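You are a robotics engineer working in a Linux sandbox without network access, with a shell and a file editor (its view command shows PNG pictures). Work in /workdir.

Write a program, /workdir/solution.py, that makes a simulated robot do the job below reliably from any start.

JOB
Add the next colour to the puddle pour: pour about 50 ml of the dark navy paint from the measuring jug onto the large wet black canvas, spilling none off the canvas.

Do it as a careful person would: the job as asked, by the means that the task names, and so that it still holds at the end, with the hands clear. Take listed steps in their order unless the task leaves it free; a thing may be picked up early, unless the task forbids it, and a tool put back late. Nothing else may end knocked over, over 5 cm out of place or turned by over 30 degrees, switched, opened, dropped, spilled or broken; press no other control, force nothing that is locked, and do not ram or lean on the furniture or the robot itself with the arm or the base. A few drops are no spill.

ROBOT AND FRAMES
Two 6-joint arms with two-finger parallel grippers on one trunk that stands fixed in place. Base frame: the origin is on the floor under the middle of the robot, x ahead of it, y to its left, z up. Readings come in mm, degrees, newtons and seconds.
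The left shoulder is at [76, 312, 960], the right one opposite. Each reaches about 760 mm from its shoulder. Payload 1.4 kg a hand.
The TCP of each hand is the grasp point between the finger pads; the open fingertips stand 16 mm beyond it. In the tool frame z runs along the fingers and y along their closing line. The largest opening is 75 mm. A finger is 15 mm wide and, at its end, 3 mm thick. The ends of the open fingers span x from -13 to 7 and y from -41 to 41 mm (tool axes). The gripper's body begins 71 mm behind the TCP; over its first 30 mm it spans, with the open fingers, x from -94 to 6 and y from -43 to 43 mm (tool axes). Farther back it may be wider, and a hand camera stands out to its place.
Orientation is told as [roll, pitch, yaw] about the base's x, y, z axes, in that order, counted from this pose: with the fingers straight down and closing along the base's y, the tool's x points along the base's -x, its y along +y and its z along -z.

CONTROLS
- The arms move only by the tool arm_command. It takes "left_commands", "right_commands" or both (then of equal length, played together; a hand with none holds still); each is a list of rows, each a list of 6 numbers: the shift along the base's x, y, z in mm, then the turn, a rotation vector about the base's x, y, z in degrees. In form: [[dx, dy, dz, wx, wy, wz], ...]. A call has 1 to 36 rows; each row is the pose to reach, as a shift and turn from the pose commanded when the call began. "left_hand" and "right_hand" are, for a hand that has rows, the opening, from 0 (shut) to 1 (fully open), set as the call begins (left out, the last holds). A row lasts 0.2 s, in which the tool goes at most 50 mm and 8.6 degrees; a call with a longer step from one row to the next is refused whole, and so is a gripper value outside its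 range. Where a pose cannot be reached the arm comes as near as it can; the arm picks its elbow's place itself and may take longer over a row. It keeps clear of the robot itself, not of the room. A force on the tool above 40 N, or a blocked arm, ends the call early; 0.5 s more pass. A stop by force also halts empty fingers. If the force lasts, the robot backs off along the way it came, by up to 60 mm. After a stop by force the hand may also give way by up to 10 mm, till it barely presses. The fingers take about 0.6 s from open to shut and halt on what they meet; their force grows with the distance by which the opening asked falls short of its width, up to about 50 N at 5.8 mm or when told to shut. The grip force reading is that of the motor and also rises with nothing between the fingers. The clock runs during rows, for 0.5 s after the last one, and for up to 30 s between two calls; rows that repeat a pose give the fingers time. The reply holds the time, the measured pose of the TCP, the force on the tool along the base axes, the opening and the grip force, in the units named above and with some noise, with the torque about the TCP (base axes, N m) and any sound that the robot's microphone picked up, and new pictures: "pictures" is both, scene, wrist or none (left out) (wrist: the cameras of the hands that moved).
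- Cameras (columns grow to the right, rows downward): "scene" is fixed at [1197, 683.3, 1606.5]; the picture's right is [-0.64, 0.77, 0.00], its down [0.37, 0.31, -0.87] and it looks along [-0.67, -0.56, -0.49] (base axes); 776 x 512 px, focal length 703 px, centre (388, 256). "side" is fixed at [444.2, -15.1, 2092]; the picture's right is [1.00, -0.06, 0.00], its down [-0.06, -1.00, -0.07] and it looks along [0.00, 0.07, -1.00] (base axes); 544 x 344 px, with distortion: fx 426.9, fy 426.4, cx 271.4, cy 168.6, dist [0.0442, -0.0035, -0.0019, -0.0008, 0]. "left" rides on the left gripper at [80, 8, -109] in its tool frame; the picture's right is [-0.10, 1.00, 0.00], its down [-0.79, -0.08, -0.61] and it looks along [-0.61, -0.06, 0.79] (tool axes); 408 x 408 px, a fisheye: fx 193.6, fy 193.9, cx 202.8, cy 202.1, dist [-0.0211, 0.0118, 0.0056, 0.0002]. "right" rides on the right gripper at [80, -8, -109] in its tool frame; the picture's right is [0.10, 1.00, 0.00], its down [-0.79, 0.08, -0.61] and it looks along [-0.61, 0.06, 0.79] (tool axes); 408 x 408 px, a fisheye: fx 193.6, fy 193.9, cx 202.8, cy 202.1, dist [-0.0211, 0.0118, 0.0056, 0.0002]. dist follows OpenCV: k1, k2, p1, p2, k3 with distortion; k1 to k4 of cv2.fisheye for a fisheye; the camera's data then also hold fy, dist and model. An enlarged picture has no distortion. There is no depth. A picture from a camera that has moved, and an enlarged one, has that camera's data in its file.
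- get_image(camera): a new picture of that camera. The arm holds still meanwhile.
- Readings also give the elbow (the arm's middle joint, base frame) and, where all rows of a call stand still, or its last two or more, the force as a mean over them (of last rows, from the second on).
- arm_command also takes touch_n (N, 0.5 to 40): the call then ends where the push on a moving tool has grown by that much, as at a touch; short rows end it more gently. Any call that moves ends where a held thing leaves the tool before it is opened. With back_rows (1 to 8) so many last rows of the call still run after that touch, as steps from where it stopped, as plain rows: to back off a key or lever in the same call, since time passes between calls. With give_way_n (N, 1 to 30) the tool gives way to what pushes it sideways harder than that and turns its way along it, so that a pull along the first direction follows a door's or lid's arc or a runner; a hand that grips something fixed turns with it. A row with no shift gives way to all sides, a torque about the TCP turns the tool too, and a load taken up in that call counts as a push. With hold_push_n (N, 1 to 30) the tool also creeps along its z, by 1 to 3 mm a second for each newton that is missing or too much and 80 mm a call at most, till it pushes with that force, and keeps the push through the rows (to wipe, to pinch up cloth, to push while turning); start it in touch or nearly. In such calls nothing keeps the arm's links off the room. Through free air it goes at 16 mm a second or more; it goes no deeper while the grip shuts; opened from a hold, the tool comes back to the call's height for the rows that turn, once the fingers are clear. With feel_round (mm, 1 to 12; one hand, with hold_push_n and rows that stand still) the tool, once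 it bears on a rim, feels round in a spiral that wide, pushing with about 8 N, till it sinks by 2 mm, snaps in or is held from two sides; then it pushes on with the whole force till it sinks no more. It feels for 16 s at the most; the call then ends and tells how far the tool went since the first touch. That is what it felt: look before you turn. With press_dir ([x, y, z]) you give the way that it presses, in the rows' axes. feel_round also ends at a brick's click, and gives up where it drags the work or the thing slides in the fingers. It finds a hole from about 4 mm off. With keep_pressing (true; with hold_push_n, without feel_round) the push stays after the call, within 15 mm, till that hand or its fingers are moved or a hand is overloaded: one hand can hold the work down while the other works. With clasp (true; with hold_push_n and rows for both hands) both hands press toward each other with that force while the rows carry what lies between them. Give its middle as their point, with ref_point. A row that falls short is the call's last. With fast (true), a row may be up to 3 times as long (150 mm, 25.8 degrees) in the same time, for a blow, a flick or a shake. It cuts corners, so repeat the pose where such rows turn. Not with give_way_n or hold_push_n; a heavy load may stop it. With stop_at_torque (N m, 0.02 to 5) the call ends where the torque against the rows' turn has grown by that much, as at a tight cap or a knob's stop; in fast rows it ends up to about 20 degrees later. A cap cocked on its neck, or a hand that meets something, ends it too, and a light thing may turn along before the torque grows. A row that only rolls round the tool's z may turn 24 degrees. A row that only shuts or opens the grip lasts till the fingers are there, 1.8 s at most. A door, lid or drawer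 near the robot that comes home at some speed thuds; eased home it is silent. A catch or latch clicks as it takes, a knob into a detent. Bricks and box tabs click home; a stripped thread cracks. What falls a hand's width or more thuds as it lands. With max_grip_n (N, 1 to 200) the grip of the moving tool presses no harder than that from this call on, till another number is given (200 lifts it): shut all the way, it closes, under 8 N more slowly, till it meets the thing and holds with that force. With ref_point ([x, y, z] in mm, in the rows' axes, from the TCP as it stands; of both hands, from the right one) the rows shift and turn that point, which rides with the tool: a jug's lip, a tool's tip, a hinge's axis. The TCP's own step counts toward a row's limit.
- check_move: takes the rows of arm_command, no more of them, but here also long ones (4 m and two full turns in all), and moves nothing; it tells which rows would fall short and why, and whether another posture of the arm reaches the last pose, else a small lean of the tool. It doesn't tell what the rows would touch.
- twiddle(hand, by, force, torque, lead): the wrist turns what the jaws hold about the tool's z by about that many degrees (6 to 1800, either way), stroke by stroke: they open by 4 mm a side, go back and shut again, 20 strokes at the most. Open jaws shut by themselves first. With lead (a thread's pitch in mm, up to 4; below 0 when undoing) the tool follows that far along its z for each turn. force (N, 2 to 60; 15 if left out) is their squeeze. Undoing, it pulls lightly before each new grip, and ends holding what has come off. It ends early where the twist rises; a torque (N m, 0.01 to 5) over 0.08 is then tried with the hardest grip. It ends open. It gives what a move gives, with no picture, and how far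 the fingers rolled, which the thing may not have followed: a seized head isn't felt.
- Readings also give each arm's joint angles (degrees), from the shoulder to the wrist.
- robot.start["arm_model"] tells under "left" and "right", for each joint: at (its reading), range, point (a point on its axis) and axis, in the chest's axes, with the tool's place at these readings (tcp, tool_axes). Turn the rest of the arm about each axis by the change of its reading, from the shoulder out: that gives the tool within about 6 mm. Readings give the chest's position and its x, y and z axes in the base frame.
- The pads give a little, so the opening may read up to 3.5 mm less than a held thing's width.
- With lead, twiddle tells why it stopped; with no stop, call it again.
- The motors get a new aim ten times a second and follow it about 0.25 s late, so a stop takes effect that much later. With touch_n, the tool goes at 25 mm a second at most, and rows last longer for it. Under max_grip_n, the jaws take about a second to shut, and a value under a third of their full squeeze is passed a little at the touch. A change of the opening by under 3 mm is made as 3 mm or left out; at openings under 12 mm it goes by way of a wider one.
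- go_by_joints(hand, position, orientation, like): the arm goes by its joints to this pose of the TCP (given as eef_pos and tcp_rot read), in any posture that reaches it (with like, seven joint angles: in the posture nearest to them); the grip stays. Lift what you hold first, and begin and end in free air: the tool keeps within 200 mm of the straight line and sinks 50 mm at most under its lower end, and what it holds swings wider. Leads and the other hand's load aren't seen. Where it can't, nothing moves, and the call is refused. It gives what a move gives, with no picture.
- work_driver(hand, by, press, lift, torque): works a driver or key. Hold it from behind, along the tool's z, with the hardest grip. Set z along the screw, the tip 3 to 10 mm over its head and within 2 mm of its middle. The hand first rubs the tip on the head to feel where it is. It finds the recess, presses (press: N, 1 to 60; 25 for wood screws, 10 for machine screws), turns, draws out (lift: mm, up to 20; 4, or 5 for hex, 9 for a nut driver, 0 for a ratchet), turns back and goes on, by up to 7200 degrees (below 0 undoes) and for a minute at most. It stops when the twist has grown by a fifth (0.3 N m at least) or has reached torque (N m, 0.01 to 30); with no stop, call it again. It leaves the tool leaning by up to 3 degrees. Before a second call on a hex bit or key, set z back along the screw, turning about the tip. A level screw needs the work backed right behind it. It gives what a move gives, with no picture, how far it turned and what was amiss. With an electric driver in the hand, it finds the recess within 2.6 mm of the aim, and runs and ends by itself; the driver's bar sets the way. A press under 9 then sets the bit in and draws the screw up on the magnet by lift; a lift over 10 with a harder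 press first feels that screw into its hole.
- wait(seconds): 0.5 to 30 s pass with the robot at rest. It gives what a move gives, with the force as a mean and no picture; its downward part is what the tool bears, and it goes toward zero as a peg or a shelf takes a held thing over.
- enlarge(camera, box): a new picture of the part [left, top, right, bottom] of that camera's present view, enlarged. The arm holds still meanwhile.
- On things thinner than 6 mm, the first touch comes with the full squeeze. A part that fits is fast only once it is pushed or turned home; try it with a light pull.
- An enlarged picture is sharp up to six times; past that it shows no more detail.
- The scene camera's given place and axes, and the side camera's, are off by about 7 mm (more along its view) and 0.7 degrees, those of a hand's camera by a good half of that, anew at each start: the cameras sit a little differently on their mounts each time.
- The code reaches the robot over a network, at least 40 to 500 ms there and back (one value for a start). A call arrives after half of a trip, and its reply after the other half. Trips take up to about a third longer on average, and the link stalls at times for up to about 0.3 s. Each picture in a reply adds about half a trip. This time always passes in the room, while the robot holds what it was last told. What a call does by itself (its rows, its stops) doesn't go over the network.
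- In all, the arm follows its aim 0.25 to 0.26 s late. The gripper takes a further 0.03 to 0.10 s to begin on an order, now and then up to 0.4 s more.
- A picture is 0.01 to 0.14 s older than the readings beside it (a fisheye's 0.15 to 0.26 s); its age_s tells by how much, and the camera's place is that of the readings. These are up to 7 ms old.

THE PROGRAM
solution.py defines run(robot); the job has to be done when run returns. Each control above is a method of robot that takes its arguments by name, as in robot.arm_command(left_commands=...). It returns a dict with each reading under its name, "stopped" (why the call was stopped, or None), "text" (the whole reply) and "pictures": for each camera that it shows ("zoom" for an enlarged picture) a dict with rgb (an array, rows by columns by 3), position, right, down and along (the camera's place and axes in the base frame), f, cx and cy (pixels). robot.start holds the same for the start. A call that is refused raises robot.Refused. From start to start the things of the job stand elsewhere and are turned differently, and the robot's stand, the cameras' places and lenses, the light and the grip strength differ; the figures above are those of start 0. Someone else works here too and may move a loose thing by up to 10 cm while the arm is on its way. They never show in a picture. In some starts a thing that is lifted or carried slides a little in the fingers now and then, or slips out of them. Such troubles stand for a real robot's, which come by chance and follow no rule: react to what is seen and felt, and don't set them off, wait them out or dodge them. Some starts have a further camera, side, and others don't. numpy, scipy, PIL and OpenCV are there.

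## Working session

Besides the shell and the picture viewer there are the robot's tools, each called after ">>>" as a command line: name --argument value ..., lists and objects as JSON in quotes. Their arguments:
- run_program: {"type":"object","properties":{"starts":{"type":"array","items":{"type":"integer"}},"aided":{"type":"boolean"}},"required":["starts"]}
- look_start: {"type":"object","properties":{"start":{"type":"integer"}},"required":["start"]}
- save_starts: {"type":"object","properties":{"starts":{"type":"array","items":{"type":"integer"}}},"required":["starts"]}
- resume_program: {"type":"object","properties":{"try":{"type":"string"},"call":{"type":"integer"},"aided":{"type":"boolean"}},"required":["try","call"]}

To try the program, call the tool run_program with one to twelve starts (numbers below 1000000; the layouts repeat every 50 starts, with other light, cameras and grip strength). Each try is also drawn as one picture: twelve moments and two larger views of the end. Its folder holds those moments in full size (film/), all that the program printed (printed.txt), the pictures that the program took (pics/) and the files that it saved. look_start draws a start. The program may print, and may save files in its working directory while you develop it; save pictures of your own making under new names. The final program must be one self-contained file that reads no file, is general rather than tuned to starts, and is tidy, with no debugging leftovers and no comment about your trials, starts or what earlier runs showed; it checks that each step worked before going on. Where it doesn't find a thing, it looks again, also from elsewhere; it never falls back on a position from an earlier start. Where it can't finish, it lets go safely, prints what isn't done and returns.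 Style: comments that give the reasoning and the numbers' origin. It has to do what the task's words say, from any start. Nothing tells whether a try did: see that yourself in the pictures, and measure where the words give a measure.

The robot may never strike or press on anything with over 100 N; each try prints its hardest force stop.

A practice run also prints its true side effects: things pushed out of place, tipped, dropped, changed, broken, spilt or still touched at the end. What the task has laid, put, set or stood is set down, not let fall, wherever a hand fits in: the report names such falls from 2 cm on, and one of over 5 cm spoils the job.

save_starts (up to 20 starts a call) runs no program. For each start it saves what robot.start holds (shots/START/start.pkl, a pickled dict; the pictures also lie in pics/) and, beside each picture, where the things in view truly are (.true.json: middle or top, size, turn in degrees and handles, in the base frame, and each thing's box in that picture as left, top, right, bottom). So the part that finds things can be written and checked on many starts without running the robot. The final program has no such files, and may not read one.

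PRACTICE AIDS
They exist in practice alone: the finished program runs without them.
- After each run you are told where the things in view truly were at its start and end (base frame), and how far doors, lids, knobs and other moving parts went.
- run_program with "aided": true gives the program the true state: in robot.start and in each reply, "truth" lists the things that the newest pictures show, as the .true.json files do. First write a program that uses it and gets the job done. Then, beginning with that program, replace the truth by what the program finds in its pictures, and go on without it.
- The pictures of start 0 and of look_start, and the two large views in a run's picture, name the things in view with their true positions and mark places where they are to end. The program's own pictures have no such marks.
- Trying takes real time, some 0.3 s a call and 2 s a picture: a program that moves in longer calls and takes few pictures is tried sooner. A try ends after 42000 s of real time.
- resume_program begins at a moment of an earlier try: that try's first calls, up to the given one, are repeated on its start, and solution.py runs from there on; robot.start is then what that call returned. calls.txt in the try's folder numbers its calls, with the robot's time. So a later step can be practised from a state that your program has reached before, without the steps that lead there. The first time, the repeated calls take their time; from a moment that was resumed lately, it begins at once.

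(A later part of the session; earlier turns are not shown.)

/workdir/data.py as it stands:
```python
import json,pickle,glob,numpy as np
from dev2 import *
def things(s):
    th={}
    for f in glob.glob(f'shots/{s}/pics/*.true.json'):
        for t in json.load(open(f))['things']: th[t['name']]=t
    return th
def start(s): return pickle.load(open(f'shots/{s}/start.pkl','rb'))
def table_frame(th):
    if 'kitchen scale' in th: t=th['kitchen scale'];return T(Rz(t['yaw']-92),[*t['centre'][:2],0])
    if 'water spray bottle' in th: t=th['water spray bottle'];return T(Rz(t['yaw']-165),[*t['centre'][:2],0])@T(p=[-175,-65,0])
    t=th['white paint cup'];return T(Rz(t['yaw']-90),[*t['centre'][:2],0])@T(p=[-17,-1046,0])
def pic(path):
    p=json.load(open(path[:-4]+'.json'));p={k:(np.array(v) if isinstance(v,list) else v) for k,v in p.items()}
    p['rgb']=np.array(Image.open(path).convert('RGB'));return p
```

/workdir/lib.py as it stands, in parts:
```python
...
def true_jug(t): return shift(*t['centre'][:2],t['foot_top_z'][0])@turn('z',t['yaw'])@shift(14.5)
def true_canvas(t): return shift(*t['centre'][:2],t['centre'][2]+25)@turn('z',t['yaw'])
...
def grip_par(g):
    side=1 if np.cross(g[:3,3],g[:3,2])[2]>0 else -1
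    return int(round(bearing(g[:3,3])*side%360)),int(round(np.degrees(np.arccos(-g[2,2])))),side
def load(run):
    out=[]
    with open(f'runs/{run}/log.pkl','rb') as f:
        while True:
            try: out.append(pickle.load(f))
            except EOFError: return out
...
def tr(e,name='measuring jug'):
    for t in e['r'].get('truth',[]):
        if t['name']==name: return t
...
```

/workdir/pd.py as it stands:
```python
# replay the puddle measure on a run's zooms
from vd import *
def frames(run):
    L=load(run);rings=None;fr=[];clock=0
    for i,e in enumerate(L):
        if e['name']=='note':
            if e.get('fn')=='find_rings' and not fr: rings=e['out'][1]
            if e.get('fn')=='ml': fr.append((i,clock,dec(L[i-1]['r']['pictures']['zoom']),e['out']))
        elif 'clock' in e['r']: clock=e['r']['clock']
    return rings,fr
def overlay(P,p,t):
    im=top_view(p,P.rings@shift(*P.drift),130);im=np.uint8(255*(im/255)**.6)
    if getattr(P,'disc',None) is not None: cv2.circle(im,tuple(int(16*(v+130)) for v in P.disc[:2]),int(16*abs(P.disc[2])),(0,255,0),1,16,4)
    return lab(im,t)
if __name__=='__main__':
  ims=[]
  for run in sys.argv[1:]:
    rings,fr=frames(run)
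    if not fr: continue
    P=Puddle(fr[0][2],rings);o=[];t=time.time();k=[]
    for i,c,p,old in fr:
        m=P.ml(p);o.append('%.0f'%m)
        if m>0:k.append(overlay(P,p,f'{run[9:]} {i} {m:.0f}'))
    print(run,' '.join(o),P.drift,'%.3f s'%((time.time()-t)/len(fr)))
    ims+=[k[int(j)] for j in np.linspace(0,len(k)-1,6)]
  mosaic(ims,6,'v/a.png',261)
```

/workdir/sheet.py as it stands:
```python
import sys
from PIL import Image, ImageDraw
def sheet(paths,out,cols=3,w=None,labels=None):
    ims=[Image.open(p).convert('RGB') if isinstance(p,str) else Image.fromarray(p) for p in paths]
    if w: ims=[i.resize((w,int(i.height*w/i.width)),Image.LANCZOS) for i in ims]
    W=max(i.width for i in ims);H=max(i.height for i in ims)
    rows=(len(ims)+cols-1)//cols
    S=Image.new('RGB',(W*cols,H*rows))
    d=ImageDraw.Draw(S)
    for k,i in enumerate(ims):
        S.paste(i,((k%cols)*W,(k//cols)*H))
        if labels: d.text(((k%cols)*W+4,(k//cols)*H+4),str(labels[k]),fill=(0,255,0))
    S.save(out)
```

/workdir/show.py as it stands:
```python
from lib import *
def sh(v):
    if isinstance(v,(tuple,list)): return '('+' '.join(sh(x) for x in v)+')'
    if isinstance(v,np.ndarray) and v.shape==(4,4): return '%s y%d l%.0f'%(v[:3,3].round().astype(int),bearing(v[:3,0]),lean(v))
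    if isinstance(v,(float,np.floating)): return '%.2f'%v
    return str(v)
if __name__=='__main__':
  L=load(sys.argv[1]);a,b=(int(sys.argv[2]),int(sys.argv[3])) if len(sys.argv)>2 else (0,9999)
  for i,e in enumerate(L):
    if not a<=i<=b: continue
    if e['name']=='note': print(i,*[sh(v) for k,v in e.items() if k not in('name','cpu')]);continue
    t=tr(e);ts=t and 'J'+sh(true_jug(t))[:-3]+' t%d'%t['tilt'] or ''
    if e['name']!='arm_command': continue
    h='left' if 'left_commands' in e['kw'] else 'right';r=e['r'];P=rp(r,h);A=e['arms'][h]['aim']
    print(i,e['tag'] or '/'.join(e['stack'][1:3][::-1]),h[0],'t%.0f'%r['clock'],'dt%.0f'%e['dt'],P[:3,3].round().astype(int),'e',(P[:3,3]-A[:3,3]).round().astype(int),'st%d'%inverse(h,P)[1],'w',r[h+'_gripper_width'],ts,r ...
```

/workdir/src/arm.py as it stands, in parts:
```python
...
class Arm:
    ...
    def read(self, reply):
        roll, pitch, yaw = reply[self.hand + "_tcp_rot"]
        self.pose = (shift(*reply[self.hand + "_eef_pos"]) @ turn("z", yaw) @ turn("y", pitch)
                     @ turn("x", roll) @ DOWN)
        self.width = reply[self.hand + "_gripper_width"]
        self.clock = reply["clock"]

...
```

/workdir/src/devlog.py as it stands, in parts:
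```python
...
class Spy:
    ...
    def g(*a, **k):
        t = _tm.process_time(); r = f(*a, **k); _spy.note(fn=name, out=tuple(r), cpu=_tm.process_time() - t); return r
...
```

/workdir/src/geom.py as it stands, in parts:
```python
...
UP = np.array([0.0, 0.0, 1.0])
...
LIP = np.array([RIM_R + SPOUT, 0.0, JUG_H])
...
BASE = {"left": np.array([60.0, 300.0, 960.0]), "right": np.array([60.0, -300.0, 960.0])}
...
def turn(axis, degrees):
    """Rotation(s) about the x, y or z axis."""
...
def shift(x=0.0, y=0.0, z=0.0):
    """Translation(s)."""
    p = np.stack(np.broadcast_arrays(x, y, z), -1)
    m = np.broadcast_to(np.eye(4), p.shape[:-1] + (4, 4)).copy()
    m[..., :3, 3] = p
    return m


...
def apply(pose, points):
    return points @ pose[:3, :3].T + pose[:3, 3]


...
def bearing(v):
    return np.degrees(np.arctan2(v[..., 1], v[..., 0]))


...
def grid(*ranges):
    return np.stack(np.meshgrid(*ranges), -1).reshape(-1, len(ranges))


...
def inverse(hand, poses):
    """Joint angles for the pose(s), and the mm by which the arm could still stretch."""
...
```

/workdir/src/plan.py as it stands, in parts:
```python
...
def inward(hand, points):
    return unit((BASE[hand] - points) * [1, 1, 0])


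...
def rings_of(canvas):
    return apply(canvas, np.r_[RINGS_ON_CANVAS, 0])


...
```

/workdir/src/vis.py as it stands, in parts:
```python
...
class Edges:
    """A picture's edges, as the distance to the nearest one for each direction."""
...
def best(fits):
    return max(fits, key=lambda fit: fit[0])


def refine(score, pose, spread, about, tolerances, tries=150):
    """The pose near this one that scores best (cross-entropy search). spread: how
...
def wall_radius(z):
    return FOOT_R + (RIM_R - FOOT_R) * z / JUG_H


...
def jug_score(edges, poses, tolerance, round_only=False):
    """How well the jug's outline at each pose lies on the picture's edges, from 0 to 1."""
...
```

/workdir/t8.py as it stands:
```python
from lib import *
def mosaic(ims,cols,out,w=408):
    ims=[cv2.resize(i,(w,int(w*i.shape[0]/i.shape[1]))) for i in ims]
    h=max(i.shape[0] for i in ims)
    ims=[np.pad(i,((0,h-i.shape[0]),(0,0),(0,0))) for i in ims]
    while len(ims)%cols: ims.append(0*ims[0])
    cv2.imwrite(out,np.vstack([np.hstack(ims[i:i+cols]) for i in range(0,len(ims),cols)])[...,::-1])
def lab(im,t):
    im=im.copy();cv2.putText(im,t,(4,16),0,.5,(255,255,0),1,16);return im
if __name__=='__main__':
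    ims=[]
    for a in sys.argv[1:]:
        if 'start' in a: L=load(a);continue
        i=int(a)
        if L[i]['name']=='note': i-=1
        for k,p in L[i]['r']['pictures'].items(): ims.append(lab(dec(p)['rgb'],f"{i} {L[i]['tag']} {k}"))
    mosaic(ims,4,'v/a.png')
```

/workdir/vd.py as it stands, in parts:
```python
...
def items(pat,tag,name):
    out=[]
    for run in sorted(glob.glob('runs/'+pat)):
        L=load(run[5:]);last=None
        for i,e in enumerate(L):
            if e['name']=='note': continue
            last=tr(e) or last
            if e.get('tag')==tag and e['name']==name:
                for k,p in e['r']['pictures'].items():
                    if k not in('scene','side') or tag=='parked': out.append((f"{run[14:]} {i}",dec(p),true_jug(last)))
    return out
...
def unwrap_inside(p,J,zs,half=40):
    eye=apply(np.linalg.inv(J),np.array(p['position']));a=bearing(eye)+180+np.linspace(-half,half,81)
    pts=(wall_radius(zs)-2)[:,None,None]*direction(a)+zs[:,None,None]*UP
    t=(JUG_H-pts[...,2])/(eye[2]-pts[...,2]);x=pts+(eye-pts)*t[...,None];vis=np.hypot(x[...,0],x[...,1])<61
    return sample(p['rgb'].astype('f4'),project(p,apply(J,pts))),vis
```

>>> run_program --starts '[3,0,7,29]' --aided true

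```text
start 3: the program ran to its end; ended at 221 s after 179 calls; force stops 0; side effects: none; picture: runs/021_start3/film.png
truly, at the start (base frame, mm): measuring jug middle [590.0, -112.0, 962.0], turned -39.0 degrees; large wet canvas middle [773.0, 253.0, 925.0], turned 1.0 degrees; kitchen scale middle [525.0, -450.0, 909.0], turned 92.0 degrees; kitchen scale tare button middle [609.0, -392.0, 919.0], slid to -0.0 (shut 0.0, open 2.0); white paint cup middle [542.0, 596.0, 948.0], turned 90.0 degrees; water spray bottle middle [700.0, -385.0, 1012.0], turned 165.0 degrees; pouring medium jug middle [485.0, -675.0, 1007.0], turned 90.0 degrees
truly, at the end (base frame, mm): measuring jug middle [546.0, -145.0, 962.0], turned -150.0 degrees; large wet canvas middle [773.0, 253.0, 925.0], turned 1.0 degrees; kitchen scale middle [525.0, -450.0, 909.0], turned 92.0 degrees; kitchen scale tare button middle [609.0, -392.0, 919.0], slid to -0.0 (shut 0.0, open 2.0); pouring medium jug middle [485.0, -675.0, 1007.0], turned 90.0 degrees; pouring medium pump middle [508.0, -675.0, 1145.0], slid to -0.0 (shut 0.0, open 22.0); white paint cup middle [542.0, 596.0, 948.0], turned 90.0 degrees
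truly, parts that move: kitchen scale tare button slides from 0 (shut) to 2 (open) mm: -0 at the start, -0 to -0 on the way, -0 at the end; pouring medium pump slides from 0 (shut) to 22 (open) mm: -0 at the start, -0 to -0 on the way, -0 at the end; water spray bottle trigger turns from 0 (shut) to 20 (open) degrees: -0 at the start, -0 to -0 on the way, -0 at the end; torch gas knob turns from 0 (shut) to 90 (open) degrees: 0 at the start, 0 to 0 on the way, 0 at the end; torch igniter button slides from 0 (shut) to 6 (open) mm: -0 at the start, -0 to -0 on the way, -0 at the end
Poured about 52 ml; the jug stands on the table.

start 0: the program ran to its end; ended at 296 s after 227 calls; force stops 0; side effects: none; picture: runs/021_start0/film.png
truly, at the start (base frame, mm): measuring jug middle [507.0, -144.0, 962.0], turned 2.0 degrees; large wet canvas middle [599.0, 198.0, 909.0], turned -3.0 degrees; kitchen scale middle [475.0, -450.0, 909.0], turned 92.0 degrees; kitchen scale tare button middle [559.0, -392.0, 919.0], slid to -0.0 (shut 0.0, open 2.0); white paint cup middle [492.0, 596.0, 948.0], turned 90.0 degrees; water spray bottle middle [650.0, -385.0, 1012.0], turned 165.0 degrees; magenta paint cup middle [609.0, 616.0, 947.0], turned 90.0 degrees
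truly, at the end (base frame, mm): measuring jug middle [452.0, -134.0, 962.0], turned 135.0 degrees; large wet canvas middle [599.0, 198.0, 909.0], turned -3.0 degrees; kitchen scale middle [475.0, -450.0, 909.0], turned 92.0 degrees; kitchen scale tare button middle [559.0, -392.0, 919.0], slid to -0.0 (shut 0.0, open 2.0); pouring medium pump middle [458.0, -675.0, 1145.0], slid to -0.0 (shut 0.0, open 22.0); pouring medium jug middle [435.0, -675.0, 1007.0], turned 90.0 degrees; white paint cup middle [492.0, 596.0, 948.0], turned 90.0 degrees
truly, parts that move: kitchen scale tare button slides from 0 (shut) to 2 (open) mm: -0 at the start, -0 to -0 on the way, -0 at the end; water spray bottle trigger turns from 0 (shut) to 20 (open) degrees: -0 at the start, -0 to -0 on the way, -0 at the end; pouring medium pump slides from 0 (shut) to 22 (open) mm: -0 at the start, -0 to -0 on the way, -0 at the end; rag box flap turns from 0 (shut) to 88 (open) degrees: 0 at the start, 0 to 0 on the way, 0 at the end
Poured about 48 ml; the jug stands on the table.

start 7: the program ran to its end; ended at 273 s after 152 calls; force stops 0; side effects: none; picture: runs/021_start7/film.png
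truly, at the start (base frame, mm): measuring jug middle [618.0, 327.0, 962.0], turned 52.0 degrees; large wet canvas middle [410.0, 725.0, 925.0], turned 37.0 degrees
truly, at the end (base frame, mm): measuring jug middle [516.0, 275.0, 962.0], turned 176.0 degrees; large wet canvas middle [410.0, 725.0, 925.0], turned 37.0 degrees
truly, parts that move: water spray bottle trigger turns from 0 (shut) to 20 (open) degrees: -0 at the start, -0 to -0 on the way, -0 at the end; kitchen scale tare button slides from 0 (shut) to 2 (open) mm: -0 at the start, -0 to -0 on the way, -0 at the end; spinner plate turns from 0 (shut) to 360 (open) degrees: -0 at the start, -0 to -0 on the way, -0 at the end; pouring medium pump slides from 0 (shut) to 22 (open) mm: -0 at the start, -0 to -0 on the way, -0 at the end; rag box flap turns from 0 (shut) to 88 (open) degrees: 0 at the start, 0 to 0 on the way, 0 at the end
Poured about 132 ml; the jug stands on the table.

start 29: the program ran to its end; ended at 261 s after 177 calls; force stops 0; side effects: none; picture: runs/021_start29/film.png
truly, at the start (base frame, mm): measuring jug middle [545.0, -270.0, 962.0], turned 24.0 degrees; large wet canvas middle [764.0, 174.0, 925.0], turned 9.0 degrees; kitchen scale middle [525.0, -500.0, 909.0], turned 92.0 degrees; kitchen scale tare button middle [609.0, -442.0, 919.0], slid to -0.0 (shut 0.0, open 2.0); white paint cup middle [542.0, 546.0, 948.0], turned 90.0 degrees; water spray bottle middle [700.0, -435.0, 1012.0], turned 165.0 degrees; magenta paint cup middle [659.0, 566.0, 947.0], turned 90.0 degrees
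truly, at the end (base frame, mm): measuring jug middle [481.0, -207.0, 962.0], turned 164.0 degrees; large wet canvas middle [764.0, 174.0, 925.0], turned 9.0 degrees; kitchen scale middle [525.0, -500.0, 909.0], turned 92.0 degrees; white paint cup middle [542.0, 546.0, 948.0], turned 90.0 degrees
truly, parts that move: kitchen scale tare button slides from 0 (shut) to 2 (open) mm: -0 at the start, -0 to -0 on the way, -0 at the end; water spray bottle trigger turns from 0 (shut) to 20 (open) degrees: -0 at the start, -0 to -0 on the way, -0 at the end; rag box flap turns from 0 (shut) to 88 (open) degrees: 0 at the start, 0 to 0 on the way, 0 at the end
Poured about 41 ml; the jug stands on the table.
```

```bash
cd /workdir && cat > sm.py <<'E'
# compact summary of runs: python sm.py 021 [starts]
from lib import *
def runs(a): return [r[5:] for r in sorted(glob.glob(f'runs/{a[0]}_*')) if not a[1:] or r.split('start')[1] in a[1:]]
def summ(run,ml=True):
    L=load(run);o=[];t=None;lastml=-1;tips=0
    for i,e in enumerate(L):
        f=e.get('fn')
        if f=='plan_step': s=e['out'];o.append(f"\n  [{i}] {s[0][0]} {tuple(int(v) for v in s[1])} {'POUR' if s[2] else 'relay'}")
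        if f=='refind_jug' and L[i-1].get('tag','x')=='': o.append('rf%.2f'%e['out'][0])
        if f=='dose': o.append('\n    dose T=%.2f:'%e['period'])
        if f=='ml' and ml:
            m=round(e['out'])
            if m>0 and (m!=lastml): o.append('%s%d'%(('^' if tips==1 else '^%d:'%tips) if tips else '',m)+('@%d'%t['tilt'] if lastml<=0 and t else ''));tips=0
            lastml=m
        if e['name']=='note': continue
        t=tr(e) or t
        if e['name']=='arm_command':
            h='left' if 'left_commands' in e['kw'] else 'right';r=e['r'];st=e['stack']
            if 'dose' in st and 'tip' in st:
                if len(e['kw'][h+'_commands'])>2: o.append('STOP')
                else: tips+=1
            if e['kw'].get(h+'_hand')==0 or 'carry' in st: o.append(('c' if 'carry' in st else 'w')+'%.1f'%r[h+'_gripper_width'])
            if r['stopped']: o.append(f"!![{i}] {st[1]} "+r['stopped'][:70])
    print(run,' '.join(o))
if __name__=='__main__':
    for r in runs(sys.argv[1:]): summ(r)
E
python sm.py 021; python pd.py 021_start3 021_start0 021_start7 021_start29 | cut -c1-30
```

```text
021_start0 
  [20] r (305, 58, -1) relay rf0.66 w10.4 c10.0 c10.0 
  [48] l (134, 58, -1) POUR rf0.64 w9.6 c6.7 c5.9 
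  [99] l (134, 63, -1) POUR rf0.60 w8.9 c8.5 
    dose T=0.20: ^19:2@50 3 4 5 6 7 8 9 10 ^12 13 ^15 16 17 18 20 21 22 23 24 25 26 27 28 29 30 31 32 33 34 35 36 37 38 39 40 41 42 43 44 45 STOP 48 c7.4
021_start29 
  [20] r (312, 45, -1) relay rf0.65 w7.1 c6.5 
  [47] r (99, 45, 1) relay rf0.65 w6.5 c6.5 
  [74] l (134, 63, -1) POUR rf0.64 w11.5 c11.5 
    dose T=0.20: ^37:5@61 9 14 18 22 STOP 42 41 c11.5
021_start3 
  [20] r (148, 52, -1) relay rf0.54 rf0.54 w7.2 c2.7 
  [50] l (134, 63, -1) POUR rf0.64 
  [62] l (134, 63, -1) POUR rf0.62 w9.9 c9.9 
    dose T=0.20: ^22:5@52 6 7 6 7 9 10 12 13 14 15 16 17 19 20 21 22 23 24 ^27 28 ^30 ^32 ^38 37 38 39 40 43 STOP 51 52 c9.6
021_start7 
  [20] l (148, 58, 1) relay rf0.65 w11.1 c11.1 
  [48] l (134, 52, -1) POUR rf0.64 w8.9 c8.9 c8.9 
    dose T=0.73: ^22:1@51 ^3 ^8 10 11 ^15 17 16 ^21 23 22 ^25 ^2:26 ^27 ^36 34 ^44 STOP 153 130 132 c8.9 c8.9
021_start3 0 0 0 0 0 0 0 0 0 0
021_start0 0 0 0 0 0 0 0 0 0 0
021_start7 0 0 0 0 0 0 0 0 0 0
021_start29 0 0 0 0 0 0 0 0 0 
```

View /workdir/v/a.png

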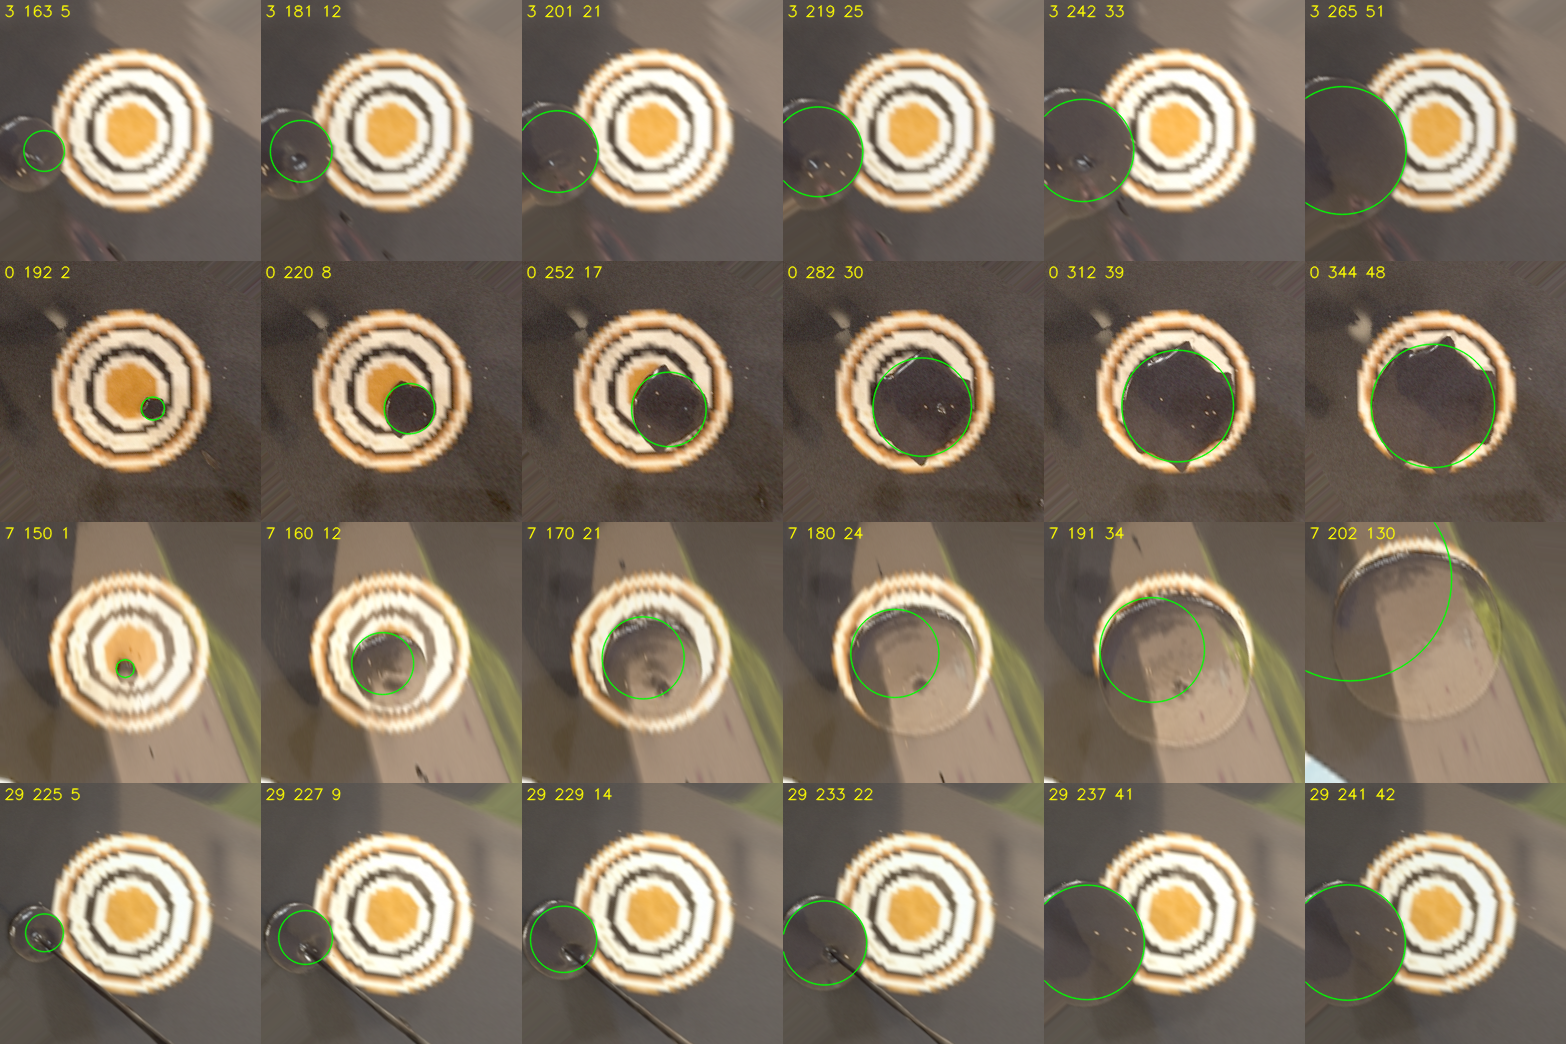

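```bash
cd /workdir
cat > ld.py <<'E'
from sm import *
for r in runs(sys.argv[1:]):
    L=load(r);C=true_canvas(tr(L[0],'large wet canvas'));R=rings_of(C);t=None;d=None
    for i,e in enumerate(L):
        if e.get('fn')=='plan_step': step=e['out']
        if e.get('fn')=='find_jug' and e['out'][0]>.6: sj=e['out'][1];tj=true_jug(t)
        if e.get('fn')=='refind_jug' and L[i-1]['tag']=='': seen=e['out'][1]
        if e.get('fn')=='dose': d=e;keep=sj,tj,seen
        if e['name']=='note': continue
        t=tr(e) or t
        if d and e['name']=='arm_command' and 'dose' in e['stack'] and len(e['kw'][step[0]+'_commands'])==4:
            h=step[0];a=e['arms'][h];w=inward(h,R);M=np.array([w,np.cross(UP,w)]);f=lambda v:(M@v).round().astype(int)
            # true lip from the box centre, tilt taken along the spout
            ry=bearing((a['pose']@np.linalg.inv(a['grip']))[:3,0]);T=shift(*pt['centre'])@turn('z',pt['yaw'])@turn('y',pt['tilt'])@shift(14.5,0,-62)
            lipr=apply(a['pose']@np.linalg.inv(a['grip']),LIP);sj,tj,seen=keep
            print(r,h[0],'(short,side) true',f(apply(T,LIP)-R),'planned spot',f(d['spot'][:3,3]-R),'read lip',f(lipr-R),'| rings err',f(rings_of(d['canvas'])-R),'scene jug err',f((sj-tj)[:3,3]),'hand err',f(apply(seen,100*UP)-apply(tj,100*UP)),'grip',grip_par(a['grip']),'yaw %d/%d'%(ry,pt['yaw']),'st %d'%inverse(h,a['pose'])[1],'gap %d'%(apply(T,np.array([52,0,0.]))[2]-950),'dist %d'%np.hypot(*(R-BASE[h])[:2]))
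            break
        pt=t
E
python ld.py 021; python show.py 021_start3 20 72| cut -c1-130 | grep -v "find_rings\|find_canvas"; python show.py 021_start0 58 82| cut -c1-130 | grep -v "find_rings\|find_canvas"
```

```text
021_start0 l (short,side) true [-19 -18] planned spot [-16  -6] read lip [-17  -8] | rings err [12  1] scene jug err [17 -3] hand err [-12  -2] grip (142, 61, -1) yaw -141/-143 st 75 gap 21 dist 609
021_start29 l (short,side) true [115 -10] planned spot [57 -6] read lip [ 58 -11] | rings err [ -4 -10] scene jug err [  1 -12] hand err [ -5 -10] grip (142, 60, -1) yaw -100/-121 st 27 gap 50 dist 762
021_start3 l (short,side) true [117 -25] planned spot [ 73 -18] read lip [ 73 -20] | rings err [-10 -17] scene jug err [10 24] hand err [ -7 -12] grip (142, 59, -1) yaw -98/-111 st 18 gap 42 dist 778
021_start7 l (short,side) true [  0 -12] planned spot [-9 -7] read lip [-11  -8] | rings err [12  9] scene jug err [13 19] hand err [-9  0] grip (142, 50, -1) yaw -48/-59 st 58 gap 22 dist 629
20 plan_step (right (148 52 -1) False [ 533 -146  900] y-140 l0)
21 reach_out/swing r t32 dt3 [ 535 -166 1097] e [12  0 -1] st10 w 38.1 J[ 601 -121  900] y-39 t0  
23 refind_jug (0.54 [ 614 -116  926] y-37 l5)
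24 aim_at_jug/line r t35 dt2 [ 528 -166 1122] e [11  2 -5] st10 w 38.1 J[ 601 -121  900] y-39 t0  
26 refind_jug (0.54 [ 614 -121  927] y-39 l5)
32 take/line r t40 dt2 [ 546 -108 1082] e [ 1 -2  4] st8 w 38.1 J[ 601 -121  900] y-39 t0  
33 take/lift r t42 dt1 [ 547 -106 1012] e [ 1 -1 -6] st43 w 38.1 J[ 601 -121  900] y-39 t0  
34 take/hold r t44 dt2 [ 546 -106 1011] e [-1 -1 -7] st42 w 7.2 J[ 606 -126  899] y-43 t1  
35 lift/lift r t46 dt19 [ 549 -106 1046] e [3 0 2] st29 w 3.9 J[ 615 -116  902] y-36 t2  
36 put/carry r t52 dt19 [ 537  -79 1053] e [1 3 0] st10 w 2.7 J[ 524 -159  904] y-140 t7  
37 put/line r t56 dt4 [ 554  -72 1041] e [-4 -1 24] st9 w 2.7 J[ 542 -152  892] y-140 t7  
38 put/hold r t58 dt2 [ 555  -69 1038] e [-3  2 22] st9 w 2.7 J[ 542 -151  891] y-140 t8  
39 put/hold r t58 dt1 [ 553  -75 1039] e [-2 -6  1] st9 w 7.5 J[ 541 -156  897] y-142 t3  
40 park/hold r t60 dt1 [ 555  -71 1040] e [ 0 -2  2] st9 w 33.3 J[ 540 -157  900] y-142 t0  
41 park/lift r t62 dt1 [ 506  -94 1103] e [ 3  0 -7] st9 w 33.3 J[ 540 -157  900] y-142 t0  
42 park/swing r t68 dt3 [ 214 -354 1120] e [0 2 0] st155 w 75.0 J[ 540 -157  900] y-142 t0  
45 find_jug (0.81 [ 527 -177  905] y-142 l1 0.06)
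50 plan_step (left (134 63 -1) True [ 527 -177  900] y-142 l0)
51 reach_out/swing l t80 dt5 [ 488  -97 1117] e [-4  2  1] st10 w 38.1 J[ 540 -157  900] y-142 t0  
53 refind_jug (0.64 [ 544 -141  886] y-145 l4)
54 park/swing l t88 dt5 [ 214  356 1121] e [0 0 2] st155 w 75.0 J[ 540 -157  900] y-142 t0  
57 find_jug (0.82 [ 530 -181  903] y-141 l1 0.09)
62 plan_step (left (134 63 -1) True [ 555 -149  900] y-141 l0)
63 reach_out/swing l t100 dt5 [ 517  -74 1119] e [-3  0  3] st9 w 38.1 J[ 540 -157  900] y-142 t0  
65 refind_jug (0.62 [ 540 -142  886] y-143 l4)
71 take/line l t104 dt2 [ 555  -83 1053] e [-2 -1  7] st9 w 38.1 J[ 540 -157  900] y-142 t0  
72 take/lift l t107 dt2 [563 -90 992] e [ 1 -4  5] st29 w 38.1 J[ 540 -157  900] y-142 t0  
58 take/lift l t88 dt1 [ 494 -112 1008] e [ 0  2 11] st10 w 38.1 J[ 421 -112  900] y137 t0  
59 take/lift l t89 dt1 [ 493 -116 1000] e [ 0 -2  9] st12 w 38.1 J[ 421 -112  900] y137 t0  
60 take/hold l t91 dt2 [ 490 -117 1001] e [-3 -3 10] st14 w 9.6 J[ 427 -107  900] y130 t1  
61 lift/lift l t94 dt3 [ 479 -104 1021] e [ -1  -2 -12] st9 w 9.2 J[415 -94 915] y130 t2  
62 lift/lift l t95 dt2 [ 478 -101 1028] e [  1  -3 -13] st10 w 9.2 J[413 -92 922] y130 t2  
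63 pour/carry l t102 dt8 [ 659  359 1087] e [-4 -1 -3] st11 w 6.7 J[665 301 968] y-130 t8  
67 reach_out/swing r t109 dt6 [ 363  -18 1237] e [-1  0  2] st14 w 75.1 J[665 301 968] y-130 t9  
68 pour/tip l t115 dt7 [ 733  362 1107] e [  2   2 -24] st37 w 6.3 J[760 328 951] y-129 t43  
74 pour/hold l t117 dt1 [ 733  362 1107] e [  2   2 -24] st37 w 6.3 J[760 328 951] y-129 t43  
75 pour/hold l t118 dt1 [ 733  362 1107] e [  2   2 -24] st37 w 6.3 J[760 328 951] y-129 t43  
77 ml 0.00 None
79 ml 0.00 None
81 ml 0.00 None
82 pour/hold l t119 dt1 [ 733  362 1107] e [  2   2 -24] st37 w 6.3 J[760 328 951] y-129 t43  
```

```bash
cd /workdir && cat > lv.py <<'E'
# paint level before/after from the L0/L1 pictures: python lv.py 021 [starts] -> true ml (picture v/a.png)
from vd import *
from sm import runs
def level_pics(run):
    L=load(run);out={};est=None
    for i,e in enumerate(L):
        if e['name']=='note':
            if e.get('fn')=='refind_jug' and L[i-1].get('tag') in('L0','L1'):
                out[L[i-1]['tag']]=(e['out'][1],[dec(list(L[k]['r']['pictures'].values())[0]) for k in(i-1,i+1,i+2)])
    return out
def level(F,ps):
    E=[Edges(p) for p in ps]
    sc=lambda P,t:sum(w*jug_score(e,P,t) for w,e in zip((.2,.4,.4),E))
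    s,F=best(refine(sc,F,[m,m,m,m/2,m/2,m],100*UP,np.geomspace(m,.5,40),250) for m in(2,3,5))
    zs=np.arange(15,70,.1);U=0
    for p in ps[1:]: u,vis=unwrap_inside(p,F,zs,45);U=U+u.mean(2)/2
    U=np.log(U+10).astype('f4');g=cv2.GaussianBlur(U,(0,0),3,sigmaY=5)-cv2.GaussianBlur(U,(0,0),3,sigmaY=25)
    prof=np.median(g,1);k=np.argmax(prof[20:-20])+20
    im=np.uint8(np.clip((U-U.min())/np.ptp(U)*255,0,255))[...,None].repeat(3,2);im[k,:12]=(255,0,0)
    return zs[k],s,cv2.resize(im[::-1],(130,275)),F
def vol(z): zz=np.linspace(3,z,50);return np.trapezoid(np.pi*(wall_radius(zz)-2)**2,zz)/1000
if __name__=='__main__':
    ims=[]
    for run in runs(sys.argv[1:]):
        R={t:level(*a) for t,a in level_pics(run).items()}
        ims+=[lab(r[2],run[9:]+t) for t,r in R.items()]
        print(run,*['%s %.1f (%.2f)'%(t,*r[:2]) for t,r in R.items()],'=> %.0f ml'%(vol(R['L0'][0])-vol(R['L1'][0])) if len(R)>1 else '','|',open(f'runs/{run}/printed.txt').read().strip()[:20])
    mosaic(ims,12,'v/a.png',130)
E
python lv.py 021
```

```text
021_start0 L0 46.2 (0.66) L1 37.5 (0.63) => 82 ml | Poured about 48 ml; 
021_start29 L0 38.2 (0.70) L1 35.1 (0.66) => 29 ml | Poured about 41 ml; 
021_start3 L0 46.6 (0.56) L1 32.6 (0.63) => 131 ml | Poured about 52 ml; 
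021_start7 L0 44.2 (0.65) L1 28.8 (0.73) => 142 ml | Poured about 132 ml;
```

View /workdir/v/a.png

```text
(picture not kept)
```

```bash
cd /workdir && python - <<'E'
s=open('lv.py').read()
a=s.index("    zs=np.arange(15,70");b=s.index("def vol")
s=s[:a]+'''    zs=np.arange(15,65,.2);U=0;H=130
    for p in ps[1:]: u,vis=unwrap_inside(p,F,zs,H);U=U+u.mean(2)/2
    U=np.log(U+10).astype('f4');g=-np.gradient(cv2.GaussianBlur(U,(0,0),.5,sigmaY=2.5),axis=0);g=np.tanh(g/.012)*vis
    ph=np.radians(np.linspace(-H,H,81));eye=apply(np.linalg.inv(F),np.array(p['position']));ph=ph+np.radians(bearing(eye)+180)
    G=grid(np.arange(22,58,.2),np.arange(-7,7.1,.35),np.arange(-7,7.1,.35));Z=G[:,:1]+G[:,1:2]*np.cos(ph)+G[:,2:]*np.sin(ph)
    K=np.rint((Z-15)/.2).astype(int).clip(0,len(zs)-1);j=np.argmax(g[K,np.arange(81)].sum(1))
    lo,hi=np.percentile(U[vis],[1,99]);im=np.uint8(np.clip((U-lo)/(hi-lo)*255,0,255))[...,None].repeat(3,2)
    im=cv2.resize(im,(243,250));im[K[j][::2],np.arange(0,81,2)*3+1]=(255,0,0)
    return G[j,0],s,im[::-1].copy(),F,G[j,1:]
'''+s[b:]
s=s.replace("'%s %.1f (%.2f)'%(t,*r[:2])","'%s %.1f %s'%(t,r[0],r[4])").replace("mosaic(ims,12,'v/a.png',130)","mosaic(ims,6,'v/a.png',243)")
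open('lv.py','w').write(s)
E
python lv.py 021
```

```text
021_start0 L0 46.8 [0.3 0.3] L1 43.2 [5.6 0.7] => 35 ml | Poured about 48 ml; 
021_start29 L0 41.0 [-1.8  0.7] L1 34.2 [ 0.7 -2.5] => 63 ml | Poured about 41 ml; 
021_start3 L0 56.6 [-3.9 -7. ] L1 40.4 [6.3 2.8] => 158 ml | Poured about 52 ml; 
021_start7 L0 53.0 [-4.6  6.6] L1 35.4 [5.6 1. ] => 168 ml | Poured about 132 ml;
```

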